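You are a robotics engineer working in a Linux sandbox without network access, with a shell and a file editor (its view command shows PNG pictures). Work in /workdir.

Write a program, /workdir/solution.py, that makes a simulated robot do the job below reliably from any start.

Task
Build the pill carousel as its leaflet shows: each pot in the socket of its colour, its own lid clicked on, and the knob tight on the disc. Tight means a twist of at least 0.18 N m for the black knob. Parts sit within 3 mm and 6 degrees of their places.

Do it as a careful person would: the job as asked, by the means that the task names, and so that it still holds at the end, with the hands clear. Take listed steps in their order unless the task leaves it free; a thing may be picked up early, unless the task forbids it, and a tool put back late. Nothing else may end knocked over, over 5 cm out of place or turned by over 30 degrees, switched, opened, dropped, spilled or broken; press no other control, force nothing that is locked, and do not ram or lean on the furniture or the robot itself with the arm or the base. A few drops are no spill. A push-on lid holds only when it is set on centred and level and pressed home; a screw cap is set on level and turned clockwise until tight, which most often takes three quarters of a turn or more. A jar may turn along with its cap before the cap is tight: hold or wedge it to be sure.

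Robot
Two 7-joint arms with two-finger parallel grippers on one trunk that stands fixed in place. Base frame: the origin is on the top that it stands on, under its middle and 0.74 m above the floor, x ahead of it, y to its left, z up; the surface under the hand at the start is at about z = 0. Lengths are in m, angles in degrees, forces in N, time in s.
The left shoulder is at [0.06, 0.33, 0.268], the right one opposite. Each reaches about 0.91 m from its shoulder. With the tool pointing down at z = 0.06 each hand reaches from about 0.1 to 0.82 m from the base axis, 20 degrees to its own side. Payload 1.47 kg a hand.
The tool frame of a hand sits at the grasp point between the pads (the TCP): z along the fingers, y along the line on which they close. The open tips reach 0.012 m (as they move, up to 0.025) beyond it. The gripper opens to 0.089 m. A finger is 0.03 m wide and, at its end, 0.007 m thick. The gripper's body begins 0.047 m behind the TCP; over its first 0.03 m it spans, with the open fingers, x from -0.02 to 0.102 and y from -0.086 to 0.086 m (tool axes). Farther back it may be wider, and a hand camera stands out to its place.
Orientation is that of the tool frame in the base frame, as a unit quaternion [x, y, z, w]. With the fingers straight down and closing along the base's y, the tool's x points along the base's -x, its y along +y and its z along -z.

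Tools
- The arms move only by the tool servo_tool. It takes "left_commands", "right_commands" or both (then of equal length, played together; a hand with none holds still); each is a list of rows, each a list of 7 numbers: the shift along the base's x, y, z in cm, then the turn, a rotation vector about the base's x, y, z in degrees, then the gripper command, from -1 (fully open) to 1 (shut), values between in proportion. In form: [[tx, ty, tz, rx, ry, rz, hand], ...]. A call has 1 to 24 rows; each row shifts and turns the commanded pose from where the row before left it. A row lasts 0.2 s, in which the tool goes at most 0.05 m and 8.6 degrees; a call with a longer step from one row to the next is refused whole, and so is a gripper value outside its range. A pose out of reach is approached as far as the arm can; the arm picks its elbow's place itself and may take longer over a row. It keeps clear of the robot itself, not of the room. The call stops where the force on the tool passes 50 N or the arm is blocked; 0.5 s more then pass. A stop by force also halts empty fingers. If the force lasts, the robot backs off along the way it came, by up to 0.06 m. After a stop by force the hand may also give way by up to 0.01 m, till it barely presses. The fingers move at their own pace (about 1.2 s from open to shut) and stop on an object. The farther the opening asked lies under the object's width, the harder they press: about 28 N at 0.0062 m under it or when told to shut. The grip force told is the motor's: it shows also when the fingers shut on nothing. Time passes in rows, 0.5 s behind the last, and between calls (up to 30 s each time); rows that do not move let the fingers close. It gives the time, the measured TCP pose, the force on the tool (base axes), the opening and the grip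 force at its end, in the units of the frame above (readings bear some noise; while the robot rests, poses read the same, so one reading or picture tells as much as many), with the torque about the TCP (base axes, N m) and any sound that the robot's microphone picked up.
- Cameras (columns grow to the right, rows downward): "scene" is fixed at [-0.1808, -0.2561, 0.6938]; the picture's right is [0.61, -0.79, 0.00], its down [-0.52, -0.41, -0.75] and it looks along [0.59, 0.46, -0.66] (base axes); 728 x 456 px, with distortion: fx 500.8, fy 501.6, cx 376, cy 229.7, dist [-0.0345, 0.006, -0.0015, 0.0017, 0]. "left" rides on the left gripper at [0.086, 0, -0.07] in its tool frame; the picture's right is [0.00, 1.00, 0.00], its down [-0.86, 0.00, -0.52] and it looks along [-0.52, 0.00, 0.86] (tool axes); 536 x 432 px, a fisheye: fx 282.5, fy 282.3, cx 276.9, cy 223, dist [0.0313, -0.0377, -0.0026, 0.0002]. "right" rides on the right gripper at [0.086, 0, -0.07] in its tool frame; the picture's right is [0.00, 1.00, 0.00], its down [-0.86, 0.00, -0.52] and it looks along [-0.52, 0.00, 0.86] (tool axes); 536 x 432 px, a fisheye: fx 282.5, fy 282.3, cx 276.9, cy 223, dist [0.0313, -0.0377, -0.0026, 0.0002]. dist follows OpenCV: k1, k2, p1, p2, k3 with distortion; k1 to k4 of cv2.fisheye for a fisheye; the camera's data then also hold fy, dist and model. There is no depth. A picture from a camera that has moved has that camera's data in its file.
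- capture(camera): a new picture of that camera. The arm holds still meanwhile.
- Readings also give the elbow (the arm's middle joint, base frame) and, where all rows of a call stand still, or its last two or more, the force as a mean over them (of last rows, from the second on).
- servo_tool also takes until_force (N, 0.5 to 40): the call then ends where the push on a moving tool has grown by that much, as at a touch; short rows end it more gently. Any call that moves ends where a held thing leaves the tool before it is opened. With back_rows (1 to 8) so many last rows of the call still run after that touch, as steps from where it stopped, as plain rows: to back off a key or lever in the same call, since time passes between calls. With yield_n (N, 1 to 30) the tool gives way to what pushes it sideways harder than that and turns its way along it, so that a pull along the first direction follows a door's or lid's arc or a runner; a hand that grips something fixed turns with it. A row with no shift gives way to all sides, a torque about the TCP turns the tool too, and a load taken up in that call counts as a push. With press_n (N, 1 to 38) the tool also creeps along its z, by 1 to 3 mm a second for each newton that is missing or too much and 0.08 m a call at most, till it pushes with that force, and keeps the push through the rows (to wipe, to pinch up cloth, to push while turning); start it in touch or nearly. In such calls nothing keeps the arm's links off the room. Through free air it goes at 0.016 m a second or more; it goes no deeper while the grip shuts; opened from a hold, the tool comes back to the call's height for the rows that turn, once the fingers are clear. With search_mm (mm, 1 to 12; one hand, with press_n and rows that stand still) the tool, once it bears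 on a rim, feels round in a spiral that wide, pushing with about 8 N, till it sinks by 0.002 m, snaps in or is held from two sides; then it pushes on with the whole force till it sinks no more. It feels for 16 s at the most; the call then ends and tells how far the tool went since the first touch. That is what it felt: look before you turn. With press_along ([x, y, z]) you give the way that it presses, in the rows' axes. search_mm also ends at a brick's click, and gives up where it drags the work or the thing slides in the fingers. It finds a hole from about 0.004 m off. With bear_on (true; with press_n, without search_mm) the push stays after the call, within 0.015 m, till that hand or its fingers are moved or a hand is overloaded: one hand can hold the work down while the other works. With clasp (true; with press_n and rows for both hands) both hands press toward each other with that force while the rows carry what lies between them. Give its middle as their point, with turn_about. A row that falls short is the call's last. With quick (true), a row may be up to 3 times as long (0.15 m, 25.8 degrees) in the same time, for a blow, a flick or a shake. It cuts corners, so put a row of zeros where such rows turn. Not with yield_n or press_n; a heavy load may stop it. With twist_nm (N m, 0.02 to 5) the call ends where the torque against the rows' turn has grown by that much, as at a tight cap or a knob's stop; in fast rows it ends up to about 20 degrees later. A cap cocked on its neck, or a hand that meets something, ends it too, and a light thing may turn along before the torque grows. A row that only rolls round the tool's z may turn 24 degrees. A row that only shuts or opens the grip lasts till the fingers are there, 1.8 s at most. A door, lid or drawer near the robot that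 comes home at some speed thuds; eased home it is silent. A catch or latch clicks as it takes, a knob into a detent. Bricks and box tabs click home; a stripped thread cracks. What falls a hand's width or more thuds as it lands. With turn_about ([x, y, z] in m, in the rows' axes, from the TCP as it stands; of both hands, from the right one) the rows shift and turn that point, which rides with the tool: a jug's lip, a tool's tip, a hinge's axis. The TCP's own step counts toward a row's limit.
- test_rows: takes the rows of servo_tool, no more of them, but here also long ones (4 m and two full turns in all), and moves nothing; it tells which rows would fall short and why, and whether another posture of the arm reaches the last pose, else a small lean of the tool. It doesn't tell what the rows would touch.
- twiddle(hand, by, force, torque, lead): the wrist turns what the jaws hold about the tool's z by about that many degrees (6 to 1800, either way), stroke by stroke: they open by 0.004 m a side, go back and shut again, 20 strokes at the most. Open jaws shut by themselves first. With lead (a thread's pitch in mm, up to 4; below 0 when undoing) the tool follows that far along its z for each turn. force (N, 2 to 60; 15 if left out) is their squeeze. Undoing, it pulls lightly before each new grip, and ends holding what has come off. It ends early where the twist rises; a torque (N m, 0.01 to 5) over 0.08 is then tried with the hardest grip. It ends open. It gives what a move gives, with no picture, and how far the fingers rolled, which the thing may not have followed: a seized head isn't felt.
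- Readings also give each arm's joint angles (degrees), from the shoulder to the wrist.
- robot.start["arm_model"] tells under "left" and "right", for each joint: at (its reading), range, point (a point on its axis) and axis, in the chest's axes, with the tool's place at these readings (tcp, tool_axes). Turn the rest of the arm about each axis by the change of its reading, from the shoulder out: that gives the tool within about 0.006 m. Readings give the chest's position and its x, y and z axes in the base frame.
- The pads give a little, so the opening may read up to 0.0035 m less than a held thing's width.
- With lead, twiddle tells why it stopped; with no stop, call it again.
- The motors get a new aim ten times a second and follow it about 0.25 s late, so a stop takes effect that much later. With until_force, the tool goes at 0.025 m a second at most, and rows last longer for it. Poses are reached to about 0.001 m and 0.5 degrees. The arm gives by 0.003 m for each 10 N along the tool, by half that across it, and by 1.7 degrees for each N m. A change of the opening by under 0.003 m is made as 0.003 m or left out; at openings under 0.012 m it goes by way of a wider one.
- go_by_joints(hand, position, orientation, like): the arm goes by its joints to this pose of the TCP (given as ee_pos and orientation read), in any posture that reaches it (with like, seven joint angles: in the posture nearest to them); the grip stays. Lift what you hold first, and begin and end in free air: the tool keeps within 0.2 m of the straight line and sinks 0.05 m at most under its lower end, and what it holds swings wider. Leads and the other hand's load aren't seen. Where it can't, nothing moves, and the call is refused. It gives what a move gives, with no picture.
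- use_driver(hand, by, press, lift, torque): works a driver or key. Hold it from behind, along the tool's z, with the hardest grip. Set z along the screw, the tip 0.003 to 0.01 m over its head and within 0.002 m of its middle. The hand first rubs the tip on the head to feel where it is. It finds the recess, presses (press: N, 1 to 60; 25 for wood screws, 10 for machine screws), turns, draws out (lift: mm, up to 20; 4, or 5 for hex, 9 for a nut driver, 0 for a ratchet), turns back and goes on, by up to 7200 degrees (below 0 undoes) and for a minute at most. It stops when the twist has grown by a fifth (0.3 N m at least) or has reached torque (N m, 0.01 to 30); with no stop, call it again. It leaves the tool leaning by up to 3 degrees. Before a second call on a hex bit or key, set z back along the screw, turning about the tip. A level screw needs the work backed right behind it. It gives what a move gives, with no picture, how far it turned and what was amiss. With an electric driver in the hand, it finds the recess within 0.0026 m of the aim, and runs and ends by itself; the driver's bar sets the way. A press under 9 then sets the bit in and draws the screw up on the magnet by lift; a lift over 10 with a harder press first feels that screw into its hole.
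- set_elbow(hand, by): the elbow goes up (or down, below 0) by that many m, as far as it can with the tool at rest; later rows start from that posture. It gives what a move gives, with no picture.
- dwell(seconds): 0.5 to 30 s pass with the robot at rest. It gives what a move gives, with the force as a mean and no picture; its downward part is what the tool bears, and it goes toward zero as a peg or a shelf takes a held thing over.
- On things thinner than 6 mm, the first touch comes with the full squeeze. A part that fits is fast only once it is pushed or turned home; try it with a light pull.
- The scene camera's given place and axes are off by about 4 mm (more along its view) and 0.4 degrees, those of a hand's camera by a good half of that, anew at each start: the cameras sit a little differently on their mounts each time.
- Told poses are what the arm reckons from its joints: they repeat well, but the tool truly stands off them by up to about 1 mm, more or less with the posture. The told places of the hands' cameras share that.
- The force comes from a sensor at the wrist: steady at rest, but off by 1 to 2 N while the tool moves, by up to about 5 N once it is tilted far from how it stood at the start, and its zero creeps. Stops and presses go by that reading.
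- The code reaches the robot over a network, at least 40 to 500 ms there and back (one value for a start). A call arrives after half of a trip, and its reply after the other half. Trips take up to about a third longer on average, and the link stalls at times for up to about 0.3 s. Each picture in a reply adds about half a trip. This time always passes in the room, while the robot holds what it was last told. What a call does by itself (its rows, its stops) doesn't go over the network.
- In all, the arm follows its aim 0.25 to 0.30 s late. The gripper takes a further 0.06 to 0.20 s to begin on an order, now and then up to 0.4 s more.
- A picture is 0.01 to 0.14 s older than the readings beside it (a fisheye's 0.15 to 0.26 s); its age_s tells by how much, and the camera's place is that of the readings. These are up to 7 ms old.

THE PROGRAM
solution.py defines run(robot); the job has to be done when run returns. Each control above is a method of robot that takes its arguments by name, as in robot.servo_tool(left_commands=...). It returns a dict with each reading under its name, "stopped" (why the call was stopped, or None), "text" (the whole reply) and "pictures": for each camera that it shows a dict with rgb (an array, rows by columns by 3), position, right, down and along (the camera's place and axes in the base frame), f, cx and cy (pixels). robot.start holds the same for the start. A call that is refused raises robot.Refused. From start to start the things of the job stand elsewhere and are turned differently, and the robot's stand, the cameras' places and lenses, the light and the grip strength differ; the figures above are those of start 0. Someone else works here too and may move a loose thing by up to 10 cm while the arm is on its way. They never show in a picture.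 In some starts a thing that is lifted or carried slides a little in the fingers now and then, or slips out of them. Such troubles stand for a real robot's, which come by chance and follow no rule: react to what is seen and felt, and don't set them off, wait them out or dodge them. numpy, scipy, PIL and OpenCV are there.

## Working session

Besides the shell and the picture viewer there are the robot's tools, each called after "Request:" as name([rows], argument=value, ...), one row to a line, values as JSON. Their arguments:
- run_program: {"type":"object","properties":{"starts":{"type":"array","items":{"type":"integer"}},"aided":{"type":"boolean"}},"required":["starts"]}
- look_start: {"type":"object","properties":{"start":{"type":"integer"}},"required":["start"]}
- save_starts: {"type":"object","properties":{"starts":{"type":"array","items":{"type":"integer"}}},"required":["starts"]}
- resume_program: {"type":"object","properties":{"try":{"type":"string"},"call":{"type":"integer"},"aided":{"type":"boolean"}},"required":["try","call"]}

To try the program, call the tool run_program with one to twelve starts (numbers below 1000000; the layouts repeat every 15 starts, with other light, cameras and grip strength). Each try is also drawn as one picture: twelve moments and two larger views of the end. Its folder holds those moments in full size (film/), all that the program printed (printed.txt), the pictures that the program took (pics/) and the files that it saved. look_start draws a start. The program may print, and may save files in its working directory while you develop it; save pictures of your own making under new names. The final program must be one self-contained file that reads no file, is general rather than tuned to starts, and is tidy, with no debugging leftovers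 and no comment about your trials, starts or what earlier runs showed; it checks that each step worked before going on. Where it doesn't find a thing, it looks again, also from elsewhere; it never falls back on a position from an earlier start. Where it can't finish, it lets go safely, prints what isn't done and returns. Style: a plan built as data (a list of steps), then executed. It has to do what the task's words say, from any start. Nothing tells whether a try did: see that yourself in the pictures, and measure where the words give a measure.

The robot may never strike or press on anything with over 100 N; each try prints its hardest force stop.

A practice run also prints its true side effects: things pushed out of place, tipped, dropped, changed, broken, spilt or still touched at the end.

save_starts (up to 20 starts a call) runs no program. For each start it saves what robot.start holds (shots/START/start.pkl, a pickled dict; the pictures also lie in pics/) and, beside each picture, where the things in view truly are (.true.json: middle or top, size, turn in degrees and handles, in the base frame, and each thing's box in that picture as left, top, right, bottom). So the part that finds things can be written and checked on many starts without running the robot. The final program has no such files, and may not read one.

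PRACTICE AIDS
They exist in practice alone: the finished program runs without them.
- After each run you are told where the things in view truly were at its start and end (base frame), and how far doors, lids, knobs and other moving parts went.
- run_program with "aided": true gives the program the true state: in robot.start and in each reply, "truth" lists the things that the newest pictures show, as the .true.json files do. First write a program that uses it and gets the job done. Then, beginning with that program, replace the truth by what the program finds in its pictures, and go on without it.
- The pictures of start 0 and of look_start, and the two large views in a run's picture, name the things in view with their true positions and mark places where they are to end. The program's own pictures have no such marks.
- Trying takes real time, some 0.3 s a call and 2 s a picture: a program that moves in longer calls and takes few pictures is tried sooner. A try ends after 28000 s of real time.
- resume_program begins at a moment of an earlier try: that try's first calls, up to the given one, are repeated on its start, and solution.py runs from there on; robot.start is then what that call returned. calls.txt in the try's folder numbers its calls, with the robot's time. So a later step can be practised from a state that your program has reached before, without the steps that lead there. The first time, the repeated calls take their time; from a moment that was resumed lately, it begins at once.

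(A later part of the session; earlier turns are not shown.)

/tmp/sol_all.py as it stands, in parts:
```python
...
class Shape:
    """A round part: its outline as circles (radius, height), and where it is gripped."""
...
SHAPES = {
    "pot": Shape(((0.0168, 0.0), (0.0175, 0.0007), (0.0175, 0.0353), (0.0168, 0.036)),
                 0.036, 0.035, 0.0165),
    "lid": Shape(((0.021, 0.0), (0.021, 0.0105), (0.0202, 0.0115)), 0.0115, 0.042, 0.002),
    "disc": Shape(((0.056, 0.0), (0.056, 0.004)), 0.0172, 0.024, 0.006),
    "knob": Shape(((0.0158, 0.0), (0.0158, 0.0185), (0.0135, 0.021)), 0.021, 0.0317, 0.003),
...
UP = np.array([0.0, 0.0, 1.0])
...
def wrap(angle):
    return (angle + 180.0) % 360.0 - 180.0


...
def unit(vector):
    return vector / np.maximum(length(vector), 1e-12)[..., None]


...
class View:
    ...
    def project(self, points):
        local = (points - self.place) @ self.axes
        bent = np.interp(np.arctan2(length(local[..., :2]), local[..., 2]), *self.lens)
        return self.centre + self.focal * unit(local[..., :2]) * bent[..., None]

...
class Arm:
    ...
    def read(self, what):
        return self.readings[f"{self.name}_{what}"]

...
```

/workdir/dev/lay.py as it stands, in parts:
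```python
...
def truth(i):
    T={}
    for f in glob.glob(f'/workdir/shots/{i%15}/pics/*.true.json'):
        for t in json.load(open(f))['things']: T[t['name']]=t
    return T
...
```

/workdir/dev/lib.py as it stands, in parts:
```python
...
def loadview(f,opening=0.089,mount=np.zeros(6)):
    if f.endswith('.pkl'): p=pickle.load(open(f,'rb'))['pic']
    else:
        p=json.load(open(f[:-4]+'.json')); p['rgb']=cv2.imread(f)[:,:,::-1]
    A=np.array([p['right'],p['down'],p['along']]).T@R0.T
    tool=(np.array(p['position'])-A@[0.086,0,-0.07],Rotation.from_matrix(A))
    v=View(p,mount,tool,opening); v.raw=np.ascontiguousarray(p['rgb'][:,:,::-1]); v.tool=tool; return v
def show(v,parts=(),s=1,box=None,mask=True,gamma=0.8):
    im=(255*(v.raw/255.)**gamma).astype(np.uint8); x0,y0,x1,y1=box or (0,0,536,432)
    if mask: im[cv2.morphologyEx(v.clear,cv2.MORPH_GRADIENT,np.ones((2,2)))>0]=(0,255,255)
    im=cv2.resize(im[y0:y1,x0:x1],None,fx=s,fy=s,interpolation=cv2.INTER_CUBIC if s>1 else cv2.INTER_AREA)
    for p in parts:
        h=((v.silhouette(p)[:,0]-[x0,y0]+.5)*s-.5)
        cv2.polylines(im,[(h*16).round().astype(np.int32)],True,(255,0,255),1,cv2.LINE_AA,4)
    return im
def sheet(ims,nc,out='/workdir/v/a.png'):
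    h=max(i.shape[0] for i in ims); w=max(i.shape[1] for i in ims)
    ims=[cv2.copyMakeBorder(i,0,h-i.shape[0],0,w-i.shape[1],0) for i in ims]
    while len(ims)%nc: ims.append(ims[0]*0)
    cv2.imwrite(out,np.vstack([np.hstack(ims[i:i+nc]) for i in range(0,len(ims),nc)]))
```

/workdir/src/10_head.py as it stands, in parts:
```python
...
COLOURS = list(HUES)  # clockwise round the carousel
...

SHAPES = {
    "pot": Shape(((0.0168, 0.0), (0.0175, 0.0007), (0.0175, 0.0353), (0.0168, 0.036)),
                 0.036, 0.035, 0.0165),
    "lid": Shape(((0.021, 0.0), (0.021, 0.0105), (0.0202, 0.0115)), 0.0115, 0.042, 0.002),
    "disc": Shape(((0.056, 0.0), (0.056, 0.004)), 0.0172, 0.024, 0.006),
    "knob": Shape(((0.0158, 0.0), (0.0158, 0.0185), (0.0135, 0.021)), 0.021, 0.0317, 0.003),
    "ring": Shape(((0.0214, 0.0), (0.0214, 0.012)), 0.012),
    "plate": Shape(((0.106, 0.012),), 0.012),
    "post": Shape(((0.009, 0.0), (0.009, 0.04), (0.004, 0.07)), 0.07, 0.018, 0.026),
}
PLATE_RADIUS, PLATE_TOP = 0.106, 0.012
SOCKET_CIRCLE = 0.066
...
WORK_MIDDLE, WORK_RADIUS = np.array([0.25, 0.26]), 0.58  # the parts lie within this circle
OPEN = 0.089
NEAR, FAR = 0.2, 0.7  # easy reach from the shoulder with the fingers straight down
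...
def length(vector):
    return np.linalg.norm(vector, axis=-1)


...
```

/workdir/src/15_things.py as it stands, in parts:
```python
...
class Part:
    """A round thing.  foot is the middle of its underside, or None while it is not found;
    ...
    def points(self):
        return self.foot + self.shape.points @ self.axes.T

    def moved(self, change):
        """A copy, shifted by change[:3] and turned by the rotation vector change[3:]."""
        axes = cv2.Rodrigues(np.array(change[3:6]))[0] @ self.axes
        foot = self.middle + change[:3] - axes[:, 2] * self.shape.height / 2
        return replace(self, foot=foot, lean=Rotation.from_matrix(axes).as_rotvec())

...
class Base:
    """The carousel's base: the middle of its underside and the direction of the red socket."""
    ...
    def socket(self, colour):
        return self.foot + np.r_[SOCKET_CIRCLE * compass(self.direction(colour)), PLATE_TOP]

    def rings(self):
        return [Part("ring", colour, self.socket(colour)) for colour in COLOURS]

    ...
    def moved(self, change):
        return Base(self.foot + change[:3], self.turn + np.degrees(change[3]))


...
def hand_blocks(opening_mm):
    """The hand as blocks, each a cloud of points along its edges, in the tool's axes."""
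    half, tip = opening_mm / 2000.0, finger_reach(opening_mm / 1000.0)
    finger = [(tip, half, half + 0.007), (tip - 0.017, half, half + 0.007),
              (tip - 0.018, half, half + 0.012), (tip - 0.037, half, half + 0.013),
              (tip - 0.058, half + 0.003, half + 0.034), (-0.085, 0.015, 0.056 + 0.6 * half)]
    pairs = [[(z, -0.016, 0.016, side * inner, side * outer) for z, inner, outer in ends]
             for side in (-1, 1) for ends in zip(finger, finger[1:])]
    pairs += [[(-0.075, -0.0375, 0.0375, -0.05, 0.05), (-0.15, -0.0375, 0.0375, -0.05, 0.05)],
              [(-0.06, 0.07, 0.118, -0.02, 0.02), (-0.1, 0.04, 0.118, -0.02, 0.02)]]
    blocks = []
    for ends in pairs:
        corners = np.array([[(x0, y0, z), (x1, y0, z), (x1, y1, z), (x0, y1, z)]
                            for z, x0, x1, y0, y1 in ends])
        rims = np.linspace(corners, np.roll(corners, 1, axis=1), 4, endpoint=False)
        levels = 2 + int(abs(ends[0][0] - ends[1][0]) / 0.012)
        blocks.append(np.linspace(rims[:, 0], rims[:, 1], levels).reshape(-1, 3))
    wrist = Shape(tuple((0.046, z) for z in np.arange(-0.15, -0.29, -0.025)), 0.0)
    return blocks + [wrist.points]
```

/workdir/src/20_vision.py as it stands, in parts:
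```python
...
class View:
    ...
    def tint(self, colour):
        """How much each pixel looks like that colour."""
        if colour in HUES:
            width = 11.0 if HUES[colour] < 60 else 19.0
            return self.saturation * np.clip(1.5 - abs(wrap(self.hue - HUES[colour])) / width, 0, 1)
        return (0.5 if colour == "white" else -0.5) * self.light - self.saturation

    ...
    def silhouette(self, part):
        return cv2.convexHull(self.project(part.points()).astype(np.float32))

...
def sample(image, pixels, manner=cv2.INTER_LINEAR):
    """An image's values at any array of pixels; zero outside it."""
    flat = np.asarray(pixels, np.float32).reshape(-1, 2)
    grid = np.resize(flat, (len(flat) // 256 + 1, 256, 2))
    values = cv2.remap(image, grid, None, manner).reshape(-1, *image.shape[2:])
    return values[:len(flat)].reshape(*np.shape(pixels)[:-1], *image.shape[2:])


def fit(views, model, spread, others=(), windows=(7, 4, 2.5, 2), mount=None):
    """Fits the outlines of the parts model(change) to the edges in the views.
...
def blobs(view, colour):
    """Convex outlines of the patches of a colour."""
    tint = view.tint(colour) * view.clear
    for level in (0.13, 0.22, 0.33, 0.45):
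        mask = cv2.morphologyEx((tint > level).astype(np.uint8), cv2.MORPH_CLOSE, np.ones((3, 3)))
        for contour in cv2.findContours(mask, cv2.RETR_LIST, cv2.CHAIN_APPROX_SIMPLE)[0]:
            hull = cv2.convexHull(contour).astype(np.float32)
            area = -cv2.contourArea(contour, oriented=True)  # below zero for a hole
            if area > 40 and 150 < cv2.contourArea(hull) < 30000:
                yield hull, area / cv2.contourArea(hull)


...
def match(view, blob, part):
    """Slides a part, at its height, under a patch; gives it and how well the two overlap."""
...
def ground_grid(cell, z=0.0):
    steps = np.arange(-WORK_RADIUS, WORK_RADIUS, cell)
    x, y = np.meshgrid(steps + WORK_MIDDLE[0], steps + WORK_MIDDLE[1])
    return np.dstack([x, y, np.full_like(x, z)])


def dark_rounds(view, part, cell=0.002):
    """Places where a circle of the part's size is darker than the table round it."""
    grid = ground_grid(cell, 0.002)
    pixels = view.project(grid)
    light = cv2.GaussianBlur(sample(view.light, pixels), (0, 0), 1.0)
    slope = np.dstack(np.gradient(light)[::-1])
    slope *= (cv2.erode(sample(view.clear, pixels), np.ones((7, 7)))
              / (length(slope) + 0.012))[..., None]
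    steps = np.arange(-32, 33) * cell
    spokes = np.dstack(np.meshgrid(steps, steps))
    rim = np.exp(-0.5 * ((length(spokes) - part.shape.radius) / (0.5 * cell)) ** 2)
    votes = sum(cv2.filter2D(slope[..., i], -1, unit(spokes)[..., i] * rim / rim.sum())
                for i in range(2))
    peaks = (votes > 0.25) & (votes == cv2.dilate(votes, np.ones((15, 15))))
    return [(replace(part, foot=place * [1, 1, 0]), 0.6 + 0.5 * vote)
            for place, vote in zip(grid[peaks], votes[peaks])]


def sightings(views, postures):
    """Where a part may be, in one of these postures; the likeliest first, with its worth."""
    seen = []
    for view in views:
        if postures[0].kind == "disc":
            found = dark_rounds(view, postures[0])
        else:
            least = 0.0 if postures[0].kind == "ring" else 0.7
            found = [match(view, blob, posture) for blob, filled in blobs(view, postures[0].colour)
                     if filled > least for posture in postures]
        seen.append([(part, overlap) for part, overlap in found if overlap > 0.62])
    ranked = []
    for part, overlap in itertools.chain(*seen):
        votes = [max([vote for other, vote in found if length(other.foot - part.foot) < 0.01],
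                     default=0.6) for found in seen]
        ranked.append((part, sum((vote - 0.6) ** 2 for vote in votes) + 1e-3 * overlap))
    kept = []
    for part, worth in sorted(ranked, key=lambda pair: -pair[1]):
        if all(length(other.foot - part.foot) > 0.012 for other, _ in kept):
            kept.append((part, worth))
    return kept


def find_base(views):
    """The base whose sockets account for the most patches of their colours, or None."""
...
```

View /workdir/v/a.png

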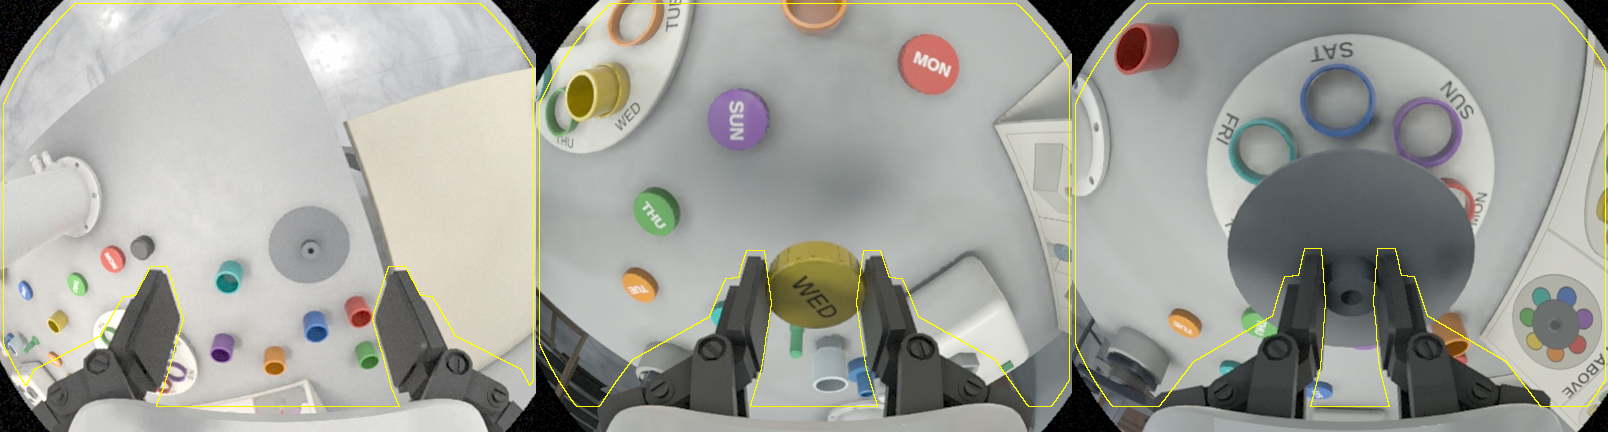

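```bash
cd /workdir/dev && sed -i 's/(tip - 0.058, half + 0.003, half + 0.034)/(tip - 0.062, half + 0.003, half + 0.034)/' ../src/15_things.py && sed -i 's/sum((vote - 0.6) \*\* 2 for vote in votes) + 1e-3 \* overlap/sum(vote ** 16 for vote in votes) + 1e-3 * overlap/; s/default=0.6) for found in seen/default=0.0) for found in seen/; s/0.6 + 0.5 \* vote)/min(0.65 + 0.45 * vote, 0.99))/' ../src/20_vision.py && python3 t4.py | grep -v base | cut -c1-330 && cat > t6.py <<'EOF'
from lib import *
R='/workdir/runs/'
V=[loadview(R+'006_start13/b%d.pkl'%i) for i in range(6)]
b=find_base(V)
for idx in ([0,1,2],[3,4,5],range(6)):
    ch,sup=fit([V[i] for i in idx],lambda c:b.moved(c).rings()+[b.moved(c).plate],[.005,.005,0,.05]+[.0025]*3+[.005]*3,[b.post],mount=np.zeros(6)); print(b.moved(ch),ch[4:]*1e3,sup)
m=ch[4:]; b=b.moved(ch)
for v in V:
    ch,sup=fit([v],lambda c:b.moved(c).rings()+[b.moved(c).plate],[.005,.005,0.001,.05],[b.post]); print(ch*1e3,round(sup,2),end=' plate ')
    ch,sup=fit([v],lambda c:[b.moved(c).plate],[.005,.005,0.001,.05],[b.post]); print(ch*1e3,round(sup,2))
for kind,col,fs in (('pot','yellow',['006_start13/p%d'%i for i in range(3)]),('lid','yellow',['007_start13/l%d'%i for i in range(2)]),('disc','grey',['007_start13/d%d'%i for i in range(3)]),('knob','black',['009_start13/k0'])):
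    for f in fs:
        v=loadview(R+f+'.pkl',0.089,m); s=sightings([v],[Part(kind,col,np.zeros(3))])
        if not s: print(f,'none'); continue
        p=s[0][0]
        ch,sup=fit([v],lambda c:[p.moved(c)],[.005,.005,0,0,0,0]); c2,s2=fit([v],lambda c:[p.moved(c)],[.005,.005,0.005,0,0,0])
        print(f,v.tool[0],[round(w,2) for _,w in s],p.moved(ch).foot*1e3,round(sup,2),p.moved(c2).foot*1e3,round(s2,2))
for kind,col,dep,fs in (('pot','yellow',.041,['006_start13/p%d'%i for i in range(3,7)]),('lid','yellow',.026,['007_start13/l%d'%i for i in range(2,6)]),('disc','grey',.0297,['007_start13/d%d'%i for i in range(3,7)]),('knob','black',.028,['009_start13/k%d'%i for i in range(1,5)])):
    for f in fs:
        v=loadview(R+f+'.pkl',SHAPES[kind].grip_width,m); A=v.tool[1].as_matrix(); p=Part(kind,col,v.tool[0]-dep*UP)
        mod=lambda c:[p.moved(np.r_[A@c[:3],A@c[3:]])]
        ch,sup=fit([v],mod,[.003,.001,0.0,0,0,0]); c1,s1=fit([v],mod,[.003,.001,0.003,0,0,0]);c2,s2=fit([v],mod,[.003,.001,0.003,0,0.1,0])
        print(f,(ch[:3]*1e3).round(2),round(sup,2),(c1[:3]*1e3).round(2),round(s1,2),(c2[:3]*1e3).round(2),np.degrees(c2[4]).round(1),round(s2,2))
EOF
python3 t6.py
```

```text
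   rp 3 4.84/0.13 | op 2 3.29/0.04 | yp 2 3.54/0.09 | gp 3 2.79/0.02 | tp 3 2.85/0.30 | bp 2 2.02/0.21 | pp 4 2.39/0.26 | rl 2 4.46/0.08 | ol 2 1.69/0.52 | yl 1 1.23/0.33 | gl 1 1.06/0.16 | tl 4 3.24/0.66 | bl 4 2.55/0.14 | pl 1 3.64/0.03 | gd 1 3.78/0.51 | bk 0 2.66/0.19 [0.5035 0.418 ] times 0.2 0.4 0.3 1.8
   rp 1 2.50/0.19 | op 3 3.88/0.09 | yp 3 3.13/0.12 | gp 2 3.01/0.04 | tp 2 1.88/0.28 | bp 3 2.52/0.39 | pp 0 2.12/0.05 | rl 0 2.41/0.19 | ol 2 2.50/0.29 | yl 0 2.48/0.89 | gl 2 2.15/0.05 | tl 0 2.23/0.63 | bl 1 3.76/0.12 | pl 3 1.59/0.48 | gd 1 3.09/0.85 | bk 0 0.56/0.04 [-0.0272  0.6388] times 0.2 0.5 0.3 2.2
   rp 4 4.81/0.06 | op 1 1.43/0.05 | yp 1 2.56/0.12 | gp 3 0.78/0.17 | tp 5 3.41/0.13 | bp 2 4.31/0.05 | pp 1 1.70/0.02 | rl 8 1.90/0.12 | ol 3 3.39/0.05 | yl 1 1.56/0.53 | gl 2 2.32/0.09 | tl 1 3.48/0.30 | bl 5 3.98/0.13 | pl 3 0.94/0.37 | gd 2 3.97/0.69 | bk 0 2.06/0.03 [0.436  0.4234] times 0.2 0.5 0.3 1.9
   rp 1 0.88/0.07 | op 9 2.21/0.26 | yp 3 2.46/0.18 | gp 1 0.93/0.07 | tp 0 2.92/0.05 | bp 1 1.65/0.05 | pp 0 3.07/0.17 | rl 2 5.57/0.18 | ol 1 2.27/0.40 | yl 1 2.29/0.26 | gl 3 4.78/0.03 | tl 2 1.59/0.50 | bl 2 1.96/0.30 | pl 2 1.53/0.31 | gd 0 2.96/0.59 | bk 0 2.56/0.05 [0.1925 0.3976] times 0.2 0.4 0.3 1.7
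   rp 3 2.53/0.29 | op 1 3.91/0.41 | yp 2 2.53/0.05 | gp 2 1.44/0.02 | tp 2 2.28/0.23 | bp 3 3.09/0.28 | pp 2 3.34/0.10 | rl 2 3.48/0.05 | ol 5 2.28/0.08 | yl 7 1.83/0.20 | gl 3 1.35/0.26 | tl 4 3.80/0.62 | bl 1 2.12/0.08 | pl 3 2.94/0.60 | gd 1 3.54/0.84 | bk 0 1.70/0.02 [0.2152 0.5488] times 0.2 0.5 0.3 2.3
   rp 4 3.73/0.12 | op 2 3.37/0.18 | yp 4 2.80/0.25 | gp 4 2.05/0.07 | tp 5 1.63/0.05 | bp 3 4.94/0.04 | pp 3 0.74/0.12 | rl 2 1.55/0.10 | ol 2 2.92/0.74 | yl 0 3.09/0.17 | gl 2 1.40/0.19 | tl 5 1.67/0.06 | bl 4 1.28/0.12 | pl 2 1.91/0.13 | gd 1 2.90/0.38 | bk 0 1.70/0.07 [0.3487 0.4078] times 0.2 0.4 0.3 1.7
   rp 2 2.49/0.12 | op 2 5.10/0.30 | yp 2 1.99/0.06 | gp 2 2.71/0.10 | tp 1 1.94/0.31 | bp 1 1.91/0.18 | pp 2 4.55/0.00 | rl 1 1.45/0.31 | ol 0 2.57/0.11 | yl 2 0.68/0.22 | gl 2 1.47/0.55 | tl 1 3.33/0.07 | bl 5 3.41/0.37 | pl 4 0.54/0.06 | gd 2 2.63/0.64 | bk 0 2.06/0.04 [0.4928 0.2768] times 0.2 0.4 0.3 1.8
   rp 1 1.76/0.34 | op 3 3.59/0.30 | yp 2 3.67/0.26 | gp 3 1.30/0.04 | tp 3 3.35/0.33 | bp 1 3.40/0.05 | pp 1 1.89/0.33 | rl 4 2.49/0.41 | ol 2 3.21/0.04 | yl 3 2.39/0.65 | gl 5 1.96/0.02 | tl 2 3.71/0.60 | bl 1 1.80/0.65 | pl 2 3.11/0.51 | gd 1 4.51/0.73 | bk 0 1.31/0.03 [0.4239 0.5832] times 0.2 0.5 0.3 1.9
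Base(foot=array([0.3285, 0.2581, 0.    ]), turn=np.float64(-5.841340120674723)) [ 0.0477 -0.4702  1.7465 -0.441   0.6732  1.6989] 0.8367844092570037
Base(foot=array([0.3282, 0.258 , 0.    ]), turn=np.float64(-5.653054401044687)) [ 0.2662 -0.9882  2.0374 -4.9319  1.0402 -2.4932] 0.862111043319097
Base(foot=array([0.3282, 0.2582, 0.    ]), turn=np.float64(-5.8307084476155655)) [ 0.0586 -0.784   1.886  -3.1301  1.5143  1.4404] 0.860280658938377
[ 0.0627  0.7652 -1.0523  1.3342] 0.93 plate [-0.1193  1.0914 -1.8817  0.    ] 1.0
[ 0.1006 -0.0466  0.2292  0.3272] 0.82 plate [-0.0921  0.4262 -1.7808  0.    ] 1.0
[-0.0457 -0.2708 -0.1023  0.0596] 0.85 plate [-0.5069 -0.4149 -1.9663  0.    ] 1.0
[-0.0232 -0.0189 -0.396  -0.4448] 0.96 plate [-0.0039 -0.122  -1.6735  0.    ] 1.0
[ 0.0389  0.0697  0.4398 -0.335 ] 0.79 plate [ 0.2087 -0.2981 -1.5927  0.    ] 1.0
[-0.1659  0.009   0.0005 -0.7417] 0.86 plate [ 0.2296 -0.0677 -1.7962  0.    ] 1.0
006_start13/p0 [0.4207 0.4511 0.0798] [0.63] [420.3301 450.7152  -0.    ] 0.58 [420.4329 452.0534  -3.1928] 0.7
006_start13/p1 [0.4201 0.4525 0.0792] [0.71] [420.9339 451.0888  -0.    ] 0.8 [422.1749 451.0764   2.2064] 1.0
006_start13/p2 [0.4186 0.4511 0.0793] [0.66] [420.5492 451.4503  -0.    ] 0.85 [420.5129 450.5574  -3.006 ] 0.75
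007_start13/l0 [0.3367 0.0196 0.0593] [0.69, 0.01] [336.0255  18.6054   0.    ] 0.89 [336.1103  17.5513   1.7745] 0.95
007_start13/l1 [0.3348 0.0208 0.0587] [0.72] [336.2698  18.6937   0.    ] 0.94 [336.9465  19.3011   1.5349] 0.95
007_start13/d0 [0.2671 0.6143 0.0627] [np.float32(0.61), np.float32(0.04), np.float32(0.03), np.float32(0.02), np.float32(0.02), np.float32(0.02)] [265.6617 613.9197   0.    ] 0.88 [265.684  613.8157   0.4416] 0.88
007_start13/d1 [0.2655 0.6155 0.0627] [np.float32(0.64), np.float32(0.07), np.float32(0.06), np.float32(0.03), np.float32(0.02), np.float32(0.02), np.float32(0.02), np.float32(0.02), np.float32(0.01), np.float32(0.01), np.float32(0.01)] [266.1324 614.0196   0.    ] 0.88 [266.2614 614.0761   0.4911] 0.88
007_start13/d2 [0.265  0.6133 0.0629] [np.float32(0.71), np.float32(0.06), np.float32(0.04), np.float32(0.03), np.float32(0.02), np.float32(0.02), np.float32(0.02), np.float32(0.02), np.float32(0.02)] [266.1874 614.0218   0.    ] 0.88 [266.1377 614.157    0.6413] 0.88
009_start13/k0 [0.2712 0.423  0.0702] [0.63] [272.5411 422.4842   0.    ] 0.94 [273.4129 422.3913   1.4465] 0.9
006_start13/p3 [0.21 1.17 0.  ] 0.65 [ 1.17  1.24 -1.82] 0.9 [ 0.86  1.24 -1.66] 1.4 0.88
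006_start13/p4 [0.02 0.77 0.  ] 0.59 [ 1.28  1.15 -1.9 ] 0.93 [ 0.97  1.11 -1.74] 1.5 0.93
006_start13/p5 [0.14 1.43 0.  ] 0.49 [ 1.5   0.98 -2.06] 0.76 [ 1.15  1.05 -1.85] 1.4 0.77
006_start13/p6 [-1.54  0.98  0.  ] 0.55 [-1.95  0.95  0.23] 0.54 [ 4.81  1.01 -4.28] -0.5 0.6
007_start13/l2 [-0.55  0.95  0.  ] 0.59 [ 0.8   1.11 -1.88] 0.96 [ 0.36  1.07 -1.38] -0.8 0.96
007_start13/l3 [-0.63  1.05  0.  ] 0.7 [ 0.54  1.17 -1.63] 0.99 [ 0.31  1.16 -1.38] -0.4 0.99
007_start13/l4 [-1.74  0.65  0.  ] 0.65 [ 0.73  1.15 -1.87] 0.61 [ 1.69  1.28 -0.45] -9.8 0.64
007_start13/l5 [-1.65  0.8   0.  ] 0.59 [ 0.48  1.03 -1.7 ] 0.68 [ 0.16  0.98 -1.25] -0.9 0.69
007_start13/d3 [1.58 1.23 0.  ] 0.95 [ 1.72  1.28 -0.57] 0.99 [ 1.71  1.3  -0.55] -0.1 0.99
007_start13/d4 [1.57 1.16 0.  ] 0.94 [ 1.69  1.17 -0.5 ] 0.97 [ 1.68  1.17 -0.49] 0.0 0.97
007_start13/d5 [1.56 1.37 0.  ] 0.86 [ 1.65  1.41 -0.4 ] 0.85 [ 1.65  1.4  -0.41] 0.1 0.84
007_start13/d6 [1.52 1.41 0.  ] 0.74 [ 1.66  1.39 -0.4 ] 0.79 [ 1.63  1.37 -0.45] 0.1 0.79
009_start13/k1 [1.04 0.91 0.  ] 0.77 [ 2.15  1.05 -1.38] 0.98 [ 1.97  1.01 -1.13] -1.5 1.0
009_start13/k2 [1.16 0.95 0.  ] 0.67 [ 2.27  1.07 -1.37] 0.98 [ 2.18  1.07 -1.21] -1.2 1.0
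009_start13/k3 [1.14 0.96 0.  ] 0.62 [ 2.41  1.1  -1.49] 0.92 [ 2.36  1.11 -1.35] -1.9 0.9
009_start13/k4 [1.11 1.11 0.  ] 0.7 [ 2.4   1.22 -1.58] 0.98 [ 2.23  1.18 -1.32] -1.9 0.94
```

```bash
cd /workdir/dev && cat > t7.py <<'EOF'
from lib import *
R='/workdir/runs/'
print({n:t['size'] for n,t in truth(13).items() if n.startswith('red')})
class Q(Part):
    shape=None
def q(p,outline):
    o=Q(p.kind,p.colour,p.foot,p.lean); o.shape=Shape(tuple(outline),outline[-1][1]); return o
sets=[('13',[loadview(R+'006_start13/b%d.pkl'%i) for i in range(6)])]+[(st,[loadview(f) for f in sorted(glob.glob(R+f'011_start{st}/pics/*_left.png'))[-3:]]) for st in (0,2,4,5,6,8,10,12)]
for st,V in sets:
    b=find_base(V)
    def mod(c):
        B=b.moved(c); return [q(r,[(0.0214+c[4],0),(0.0214+c[5],0.012+c[6])]) for r in B.rings()]+[q(B.plate,[(0.106+c[7],0.012)])]
    ch,sup=fit(V,mod,[.005,.005,0,.05]+[.002]*4+[.0025]*3+[.005]*3,[b.post],mount=np.zeros(6)); print(st,(ch[4:8]*1e3).round(2),(ch[8:]*1e3).round(1),round(sup,2))
    if st=='13': m=ch[8:]; im=show(V[1],mod(ch),4,(140,10,400,220),False)
ims=[im]
for kind,col,fs,r,h in (('pot','yellow',['006_start13/p%d'%i for i in range(3)],.0175,.036),('lid','yellow',['007_start13/l%d'%i for i in range(2)],.021,.0115),('disc','grey',['007_start13/d%d'%i for i in range(3)],.056,.004),('knob','black',['009_start13/k0','003_start13/a5','003_start13/a6','006_start13/b3','006_start13/p4','007_start13/d1'],.016,.021)):
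    V=[loadview(R+f+'.pkl',0.089,m) for f in fs]; p=sightings(V,[Part(kind,col,np.zeros(3))])[0][0]
    mod=lambda c:[q(p.moved(np.r_[c[:2],0,0,0,0]),[(r+c[2],0),(r+c[3],.002),(r+c[3],h-.002),(r+c[4],h+c[5])])]
    for sh in (0,.002):
        ch,sup=fit(V,mod,[.005,.005,.002,.002,.002,sh]); print(kind,(ch*1e3).round(2),sup)
    u,v=V[0].project(p.middle).astype(int); ims.append(show(V[0],mod(ch),4,(u-50,v-52,u+50,v+53),False,0.6))
cv2.imwrite('../v/a.png',np.hstack([ims[0],np.vstack([ims[1],ims[4]])]))
EOF
python3 t7.py
```

```text
{'red pill pot': [0.036, 0.036, 0.036], 'red pot lid': [0.042, 0.042, 0.012]}
13 [-0.17  0.01  0.49 -1.03] [ 0.4 -0.5  2.  -2.1  0.4 -0.6] 0.96
0 [-0.21  0.06  0.72 -0.79] [ 0.1  0.8  5.  -2.   0.5  3.6] 0.98
2 [-0.3  -0.02  0.44 -0.76] [ 0.3 -2.3  0.   0.4 -1.2 -1.5] 0.96
4 [-0.22 -0.02  0.19 -0.87] [ 0.1  0.9  0.1 -3.  -1.2 -0.4] 0.97
5 [-0.23 -0.01  0.4  -0.83] [ 0.6  0.5 -0.4 -3.6  3.6 -5.3] 0.97
6 [-0.31  0.02  0.3  -0.74] [-0.2 -0.5 -3.1 -4.5  0.7  0.1] 0.97
8 [-0.28  0.02  0.84 -0.5 ] [ -0.4   4.2  -0.4  -2.4   7.4 -11.6] 0.97
10 [-0.2  -0.02  0.38 -0.83] [ 1.1  3.9 -2.2 -4.6 -5.7  4.5] 0.97
12 [-0.32  0.04  0.7  -0.71] [ 2.1  1.1 -1.8 -6.4  0.7  0.5] 0.96
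pot [ 0.16  0.32  0.07  0.31 -0.04  0.  ] 0.8823529411764706
pot [ 0.24  0.24  0.05  0.    0.33 -0.52] 0.9019607843137255
lid [ 0.04  0.38  0.06  0.13 -0.08  0.  ] 0.9345238095238095
lid [ 0.05  0.39  0.08  0.    0.06 -0.24] 0.9523809523809523
disc [ 0.05 -0.06 -0.07  0.    0.25  0.  ] 0.8194444444444444
disc [ 0.12 -0.03 -0.12  0.1  -0.05  0.61] 0.8222222222222222
knob [-0.17 -0.18 -0.36  0.17 -1.46  0.  ] 0.9734848484848485
knob [-0.15 -0.16 -0.37  0.19 -1.66  0.27] 0.9661654135338346
```

View /workdir/v/a.png

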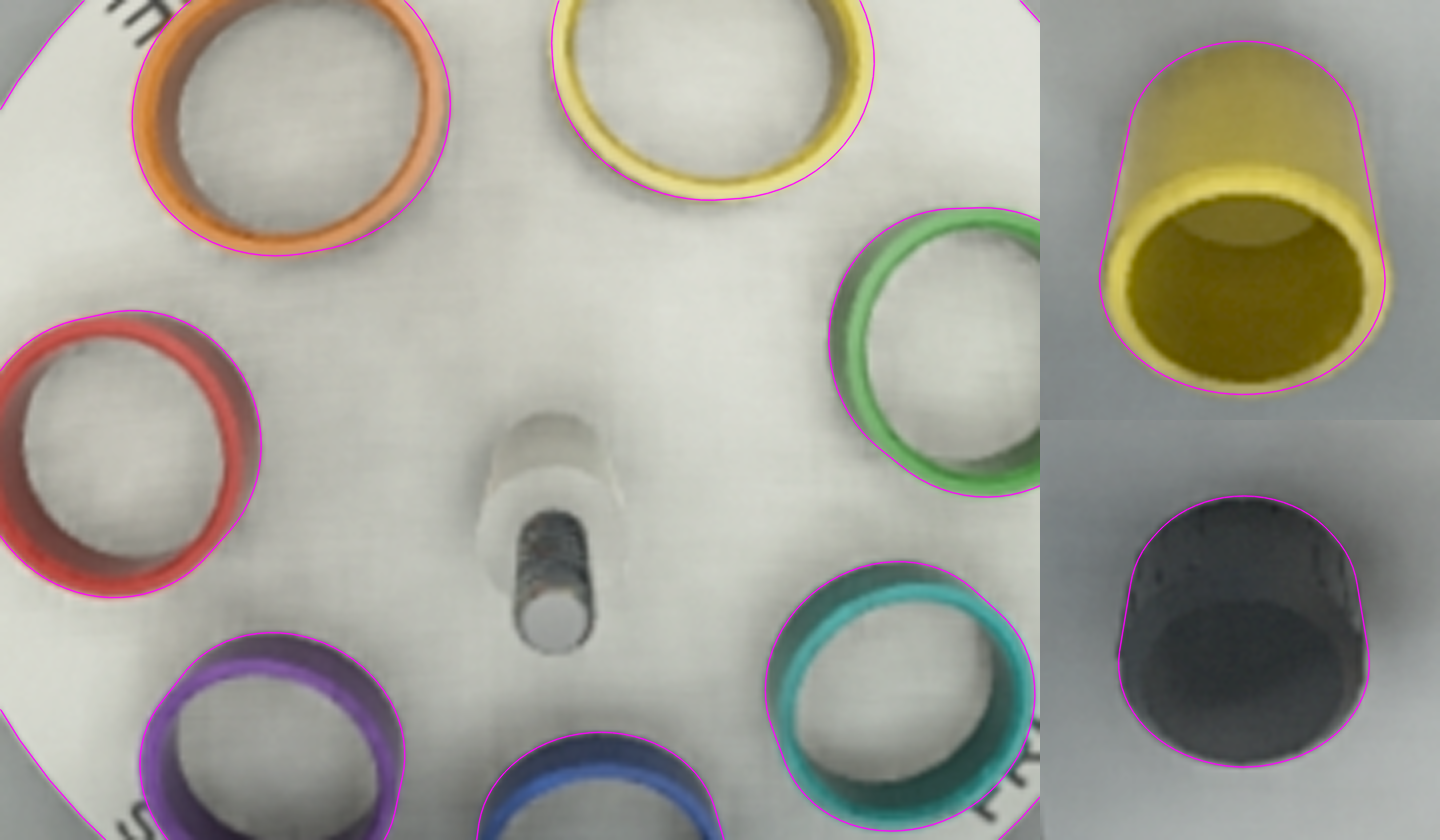

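```bash
cd /workdir && python3 - <<'EOF'
import re
s=open('src/10_head.py').read()
a=s.index('SHAPES = {'); b=s.index('PLATE_RADIUS, PLATE_TOP')
s=s[:a]+'''SHAPES = {
    "pot": Shape(((0.0175, 0.0), (0.0179, 0.0345), (0.0175, 0.036)), 0.036, 0.035, 0.0165),
    "lid": Shape(((0.0211, 0.0), (0.0211, 0.0105), (0.0208, 0.0115)), 0.0115, 0.042, 0.002),
    "disc": Shape(((0.0559, 0.0), (0.056, 0.0045)), 0.0045, 0.024, 0.006),
    "knob": Shape(((0.0156, 0.0), (0.0162, 0.002), (0.0162, 0.019), (0.0145, 0.021)),
                  0.021, 0.0317, 0.003),
    "ring": Shape(((0.02115, 0.0), (0.0214, 0.0125)), 0.0125),
    "plate": Shape(((0.1052, 0.012),), 0.012),
    "post": Shape(((0.009, 0.0), (0.009, 0.04), (0.004, 0.07)), 0.07, 0.018, 0.026),
}
'''+s[b:]
open('src/10_head.py','w').write(s)
EOF
cat >> src/20_vision.py <<'EOF'


def bare_table(view, parts):
    """Mask of the even, grey surface round these parts, and of the parts themselves."""
    light = cv2.GaussianBlur(view.light, (0, 0), 1.0)
    rough = (length(np.dstack(np.gradient(light))) > 0.016) | (view.light < -0.8) | (
        cv2.blur(view.saturation, (5, 5)) > 0.13)
    even = 1 - cv2.dilate(cv2.medianBlur(rough.astype(np.uint8), 3), np.ones((3, 3)))
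    known = np.zeros_like(even)
    for part in parts:
        cv2.fillConvexPoly(known, view.silhouette(part).round().astype(np.int32), 1)
    known = cv2.dilate(known, np.ones((17, 17)))
    even = cv2.morphologyEx(even * view.clear * (1 - known), cv2.MORPH_OPEN, np.ones((7, 7)))
    count, labels = cv2.connectedComponents(even)
    beside = np.bincount(labels[cv2.dilate(known, np.ones((15, 15))) * even > 0], minlength=count)
    return ((beside > 0.2 * beside.max())[labels] | known) * view.clear


def clutter_heights(views, parts):
    """For each cell of the ground, how high something other than these parts may stand."""
    grid = ground_grid(CELL)
    tables = [bare_table(view, parts) for view in views]
    heights = np.full(grid.shape[:2], TALLEST, np.float32)
    for z in np.arange(TALLEST, -0.005, -0.01):
        seen_through = sum(sample(table, view.project(grid + z * UP))
                           for view, table in zip(views, tables))
        heights[seen_through > 0] = z
    return heights
EOF
sed -i 's/^OPEN = 0.089/CELL, TALLEST = 0.01, 0.27  # the map of other things: its cells, and the highest of them\nOPEN = 0.089/' src/10_head.py
cat > dev/t8.py <<'EOF'
from lib import *
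ims=[]
for st in (0,2,4,5,6,8,10,12):
    fs=sorted(glob.glob(f'/workdir/runs/011_start{st}/pics/*_left.png'))[1:]
    V=[loadview(f) for f in fs]; b=find_base(V)
    P=[b.plate,b.post,*b.rings()]+[[p for p,w in sightings(V,[Part(k,c,np.zeros(3))]) if length(p.foot-b.foot)>.11][0] for k,c in [(k,c) for k in('pot','lid') for c in COLOURS]+[('disc','grey'),('knob','black')]]
    t=time.time(); H=clutter_heights(V,P); print(time.time()-t,end=' ')
    im=cv2.applyColorMap((H/0.27*255).astype(np.uint8),cv2.COLORMAP_JET); im[H<0.005]=255
    im=cv2.resize(im,None,fx=3.4,fy=3.4,interpolation=0)
    for p in P: cv2.circle(im,tuple((((p.foot[:2]-WORK_MIDDLE+WORK_RADIUS)/CELL+.5)*3.4).astype(int)),int(p.shape.radius*340),(0,0,0),1)
    ims.append(im[::-1])
    if st==0:
        ex=[]
        for i in (3,4,5,7):
            a=V[i].raw.copy(); a[bare_table(V[i],P)>0,1]=200; ex.append(cv2.resize(a,(394,318)))
sheet(ims+ex,4)
EOF
cd dev; python3 t8.py
```

```text
0.34920811653137207 0.34105372428894043 0.3481712341308594 0.33387041091918945 0.35155582427978516 0.34978413581848145 0.35501885414123535 0.34850049018859863 
```

View /workdir/v/a.png

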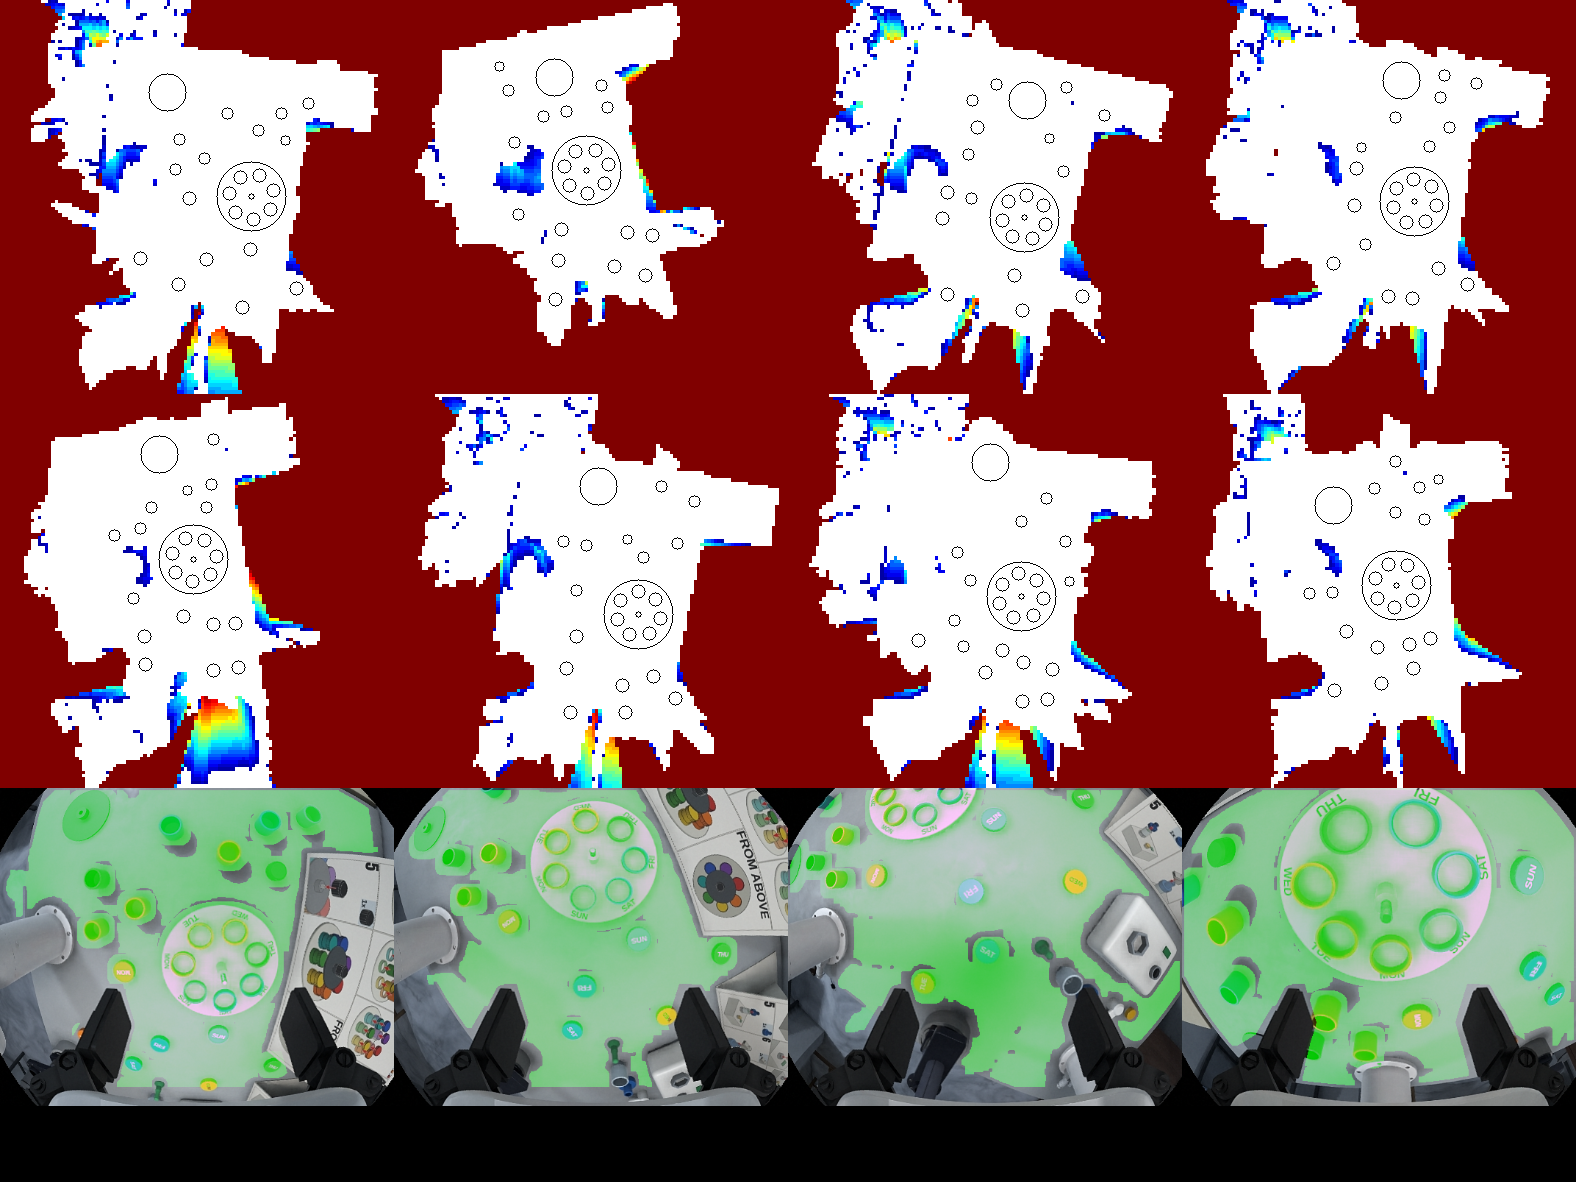

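```bash
cd /workdir && python3 - <<'EOF'
s=open('src/20_vision.py').read()
a=s.index('def dark_rounds'); b=s.index('def bare_table')
s=s[:a]+'''def rounds(view, part, cell=0.002):
    """Places where a circle of a flat part's size stands out from the table by its shade."""
    grid = ground_grid(cell, part.foot[2] + part.shape.height)
    pixels = view.project(grid)
    light = cv2.GaussianBlur(sample(view.light, pixels), (0, 0), 1.0)
    slope = np.dstack(np.gradient(-light if part.colour == "white" else light)[::-1])
    slope *= (cv2.erode(sample(view.clear, pixels), np.ones((7, 7)))
              / (length(slope) + 0.012))[..., None]
    steps = np.arange(-56, 57) * cell
    spokes = np.dstack(np.meshgrid(steps, steps))
    rim = np.exp(-0.5 * ((length(spokes) - part.shape.radius) / (0.5 * cell)) ** 2)
    votes = sum(cv2.filter2D(slope[..., i], -1, unit(spokes)[..., i] * rim / rim.sum())
                for i in range(2))
    peaks = (votes > max(0.2, 0.6 * votes.max())) & (votes == cv2.dilate(votes, np.ones((15, 15))))
    return [(replace(part, foot=np.r_[place[:2], part.foot[2]]), min(0.65 + 0.45 * vote, 0.99))
            for place, vote in zip(grid[peaks], votes[peaks])]


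def sightings(views, postures):
    """Where a part may be, in one of these postures: the likeliest first, each with a worth
    that is about a half for each view that shows it plainly."""
    if postures[0].kind in ("disc", "plate"):
        seen = [rounds(view, postures[0]) for view in views]
    else:
        seen = [[match(view, blob, posture) for blob in blobs(view, postures[0].colour)
                 for posture in postures] for view in views]
    seen = [[(part, overlap ** 16) for part, overlap in found if overlap > 0.65] for found in seen]
    ranked = []
    for part, own in itertools.chain(*seen):
        votes = [max([vote for other, vote in found if other.lean is part.lean
                      and length(other.foot - part.foot) < 0.01], default=0.0) for found in seen]
        ranked.append((part, 0.8 * sum(votes) + 0.2 * own))
    kept = []
    for part, worth in sorted(ranked, key=lambda pair: -pair[1]):
        if all(length(other.middle - part.middle) > 0.015 for other, _ in kept):
            kept.append((part, worth))
    return kept


def find_base(views):
    """The white plate that has the sockets' colours on it, turned to suit them; or None."""
    turns, best, most = np.arange(0.0, 360.0, 2.0), None, 0.5
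    for plate, _ in sightings(views, [Part("plate", "white", np.zeros(3))])[:4]:
        votes = np.zeros(len(turns))
        for colour in COLOURS:
            sockets = np.array([Base(plate.foot, turn).socket(colour) for turn in turns])
            rings = sockets[:, None] + SHAPES["ring"].points[::4] * [0.93, 0.93, 1.0]
            votes += np.max([sample(view.tint(colour), view.project(rings)).mean(1)
                             for view in views], axis=0)
        if votes.max() > most:
            best, most = Base(plate.foot, turns[votes.argmax()]), votes.max()
    return best


'''+s[b:]
s=s.replace('''            area = -cv2.contourArea(contour, oriented=True)  # below zero for a hole
            if area > 40 and 150 < cv2.contourArea(hull) < 30000:
                yield hull, area / cv2.contourArea(hull)
''','''            area = -cv2.contourArea(contour, oriented=True)  # below zero for a hole
            if max(120, 0.6 * cv2.contourArea(hull)) < area < 30000:
                yield hull
''')
open('src/20_vision.py','w').write(s)
EOF
cat > dev/t9.py <<'EOF'
from lib import *
for st in (0,2,4,5,6,8,10,12):
    fs=sorted(glob.glob(f'/workdir/runs/011_start{st}/pics/*_left.png'))[1:]
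    V=[loadview(f) for f in fs]; tb=truth(st)['carousel base']; o=[]
    for vs in [V[:6]]+[[v] for v in V]:
        b=find_base(vs)
        o.append('-' if b is None else '%.0f/%.0f'%(length(b.foot[:2]-tb['centre'][:2])*1e3,wrap(b.turn-90-tb['yaw'])))
    print(st,*o)
for f in ['007_start13/d%d'%i for i in range(3,7)]+['009_start13/k%d'%i for i in range(1,6)]:
    print(f,find_base([loadview('/workdir/runs/'+f+'.pkl',0.03)]))
EOF
cd dev; python3 t9.py
```

```text
0 1/0 - 1/0 1/0 1/0 3/0 5/2 3/0 2/0 1/0
2 3/-1 2/-1 2/1 2/1 3/-1 3/-1 2/-1 3/-1 2/1 3/1
4 1/0 4/-6 - 2/-2 1/0 1/0 1/0 1/0 1/0 2/0
5 3/-1 7/3 192/91 4/-1 3/-1 2/-1 2/-1 3/-1 0/-1 2/-1
6 3/1 3/-1 3/1 3/-1 1/-1 1/-1 1/-1 1/-1 1/-1 1/-1
8 5/0 8/4 - 6/0 5/0 5/0 2/0 5/0 4/0 5/0
10 7/0 11/-2 - 8/0 7/0 5/0 3/0 5/0 5/0 4/0
12 4/1 4/-1 4/1 6/-1 4/1 4/1 4/-1 4/-1 3/1 3/-1
007_start13/d3 None
007_start13/d4 None
007_start13/d5 Base(foot=array([0.328, 0.26 , 0.   ]), turn=np.float64(354.0))
007_start13/d6 Base(foot=array([0.328, 0.26 , 0.   ]), turn=np.float64(354.0))
009_start13/k1 Base(foot=array([0.328, 0.26 , 0.   ]), turn=np.float64(352.0))
009_start13/k2 Base(foot=array([0.328, 0.26 , 0.   ]), turn=np.float64(354.0))
009_start13/k3 Base(foot=array([0.328, 0.26 , 0.   ]), turn=np.float64(354.0))
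009_start13/k4 Base(foot=array([0.328, 0.26 , 0.   ]), turn=np.float64(354.0))
009_start13/k5 Base(foot=array([0.328, 0.26 , 0.   ]), turn=np.float64(354.0))
```

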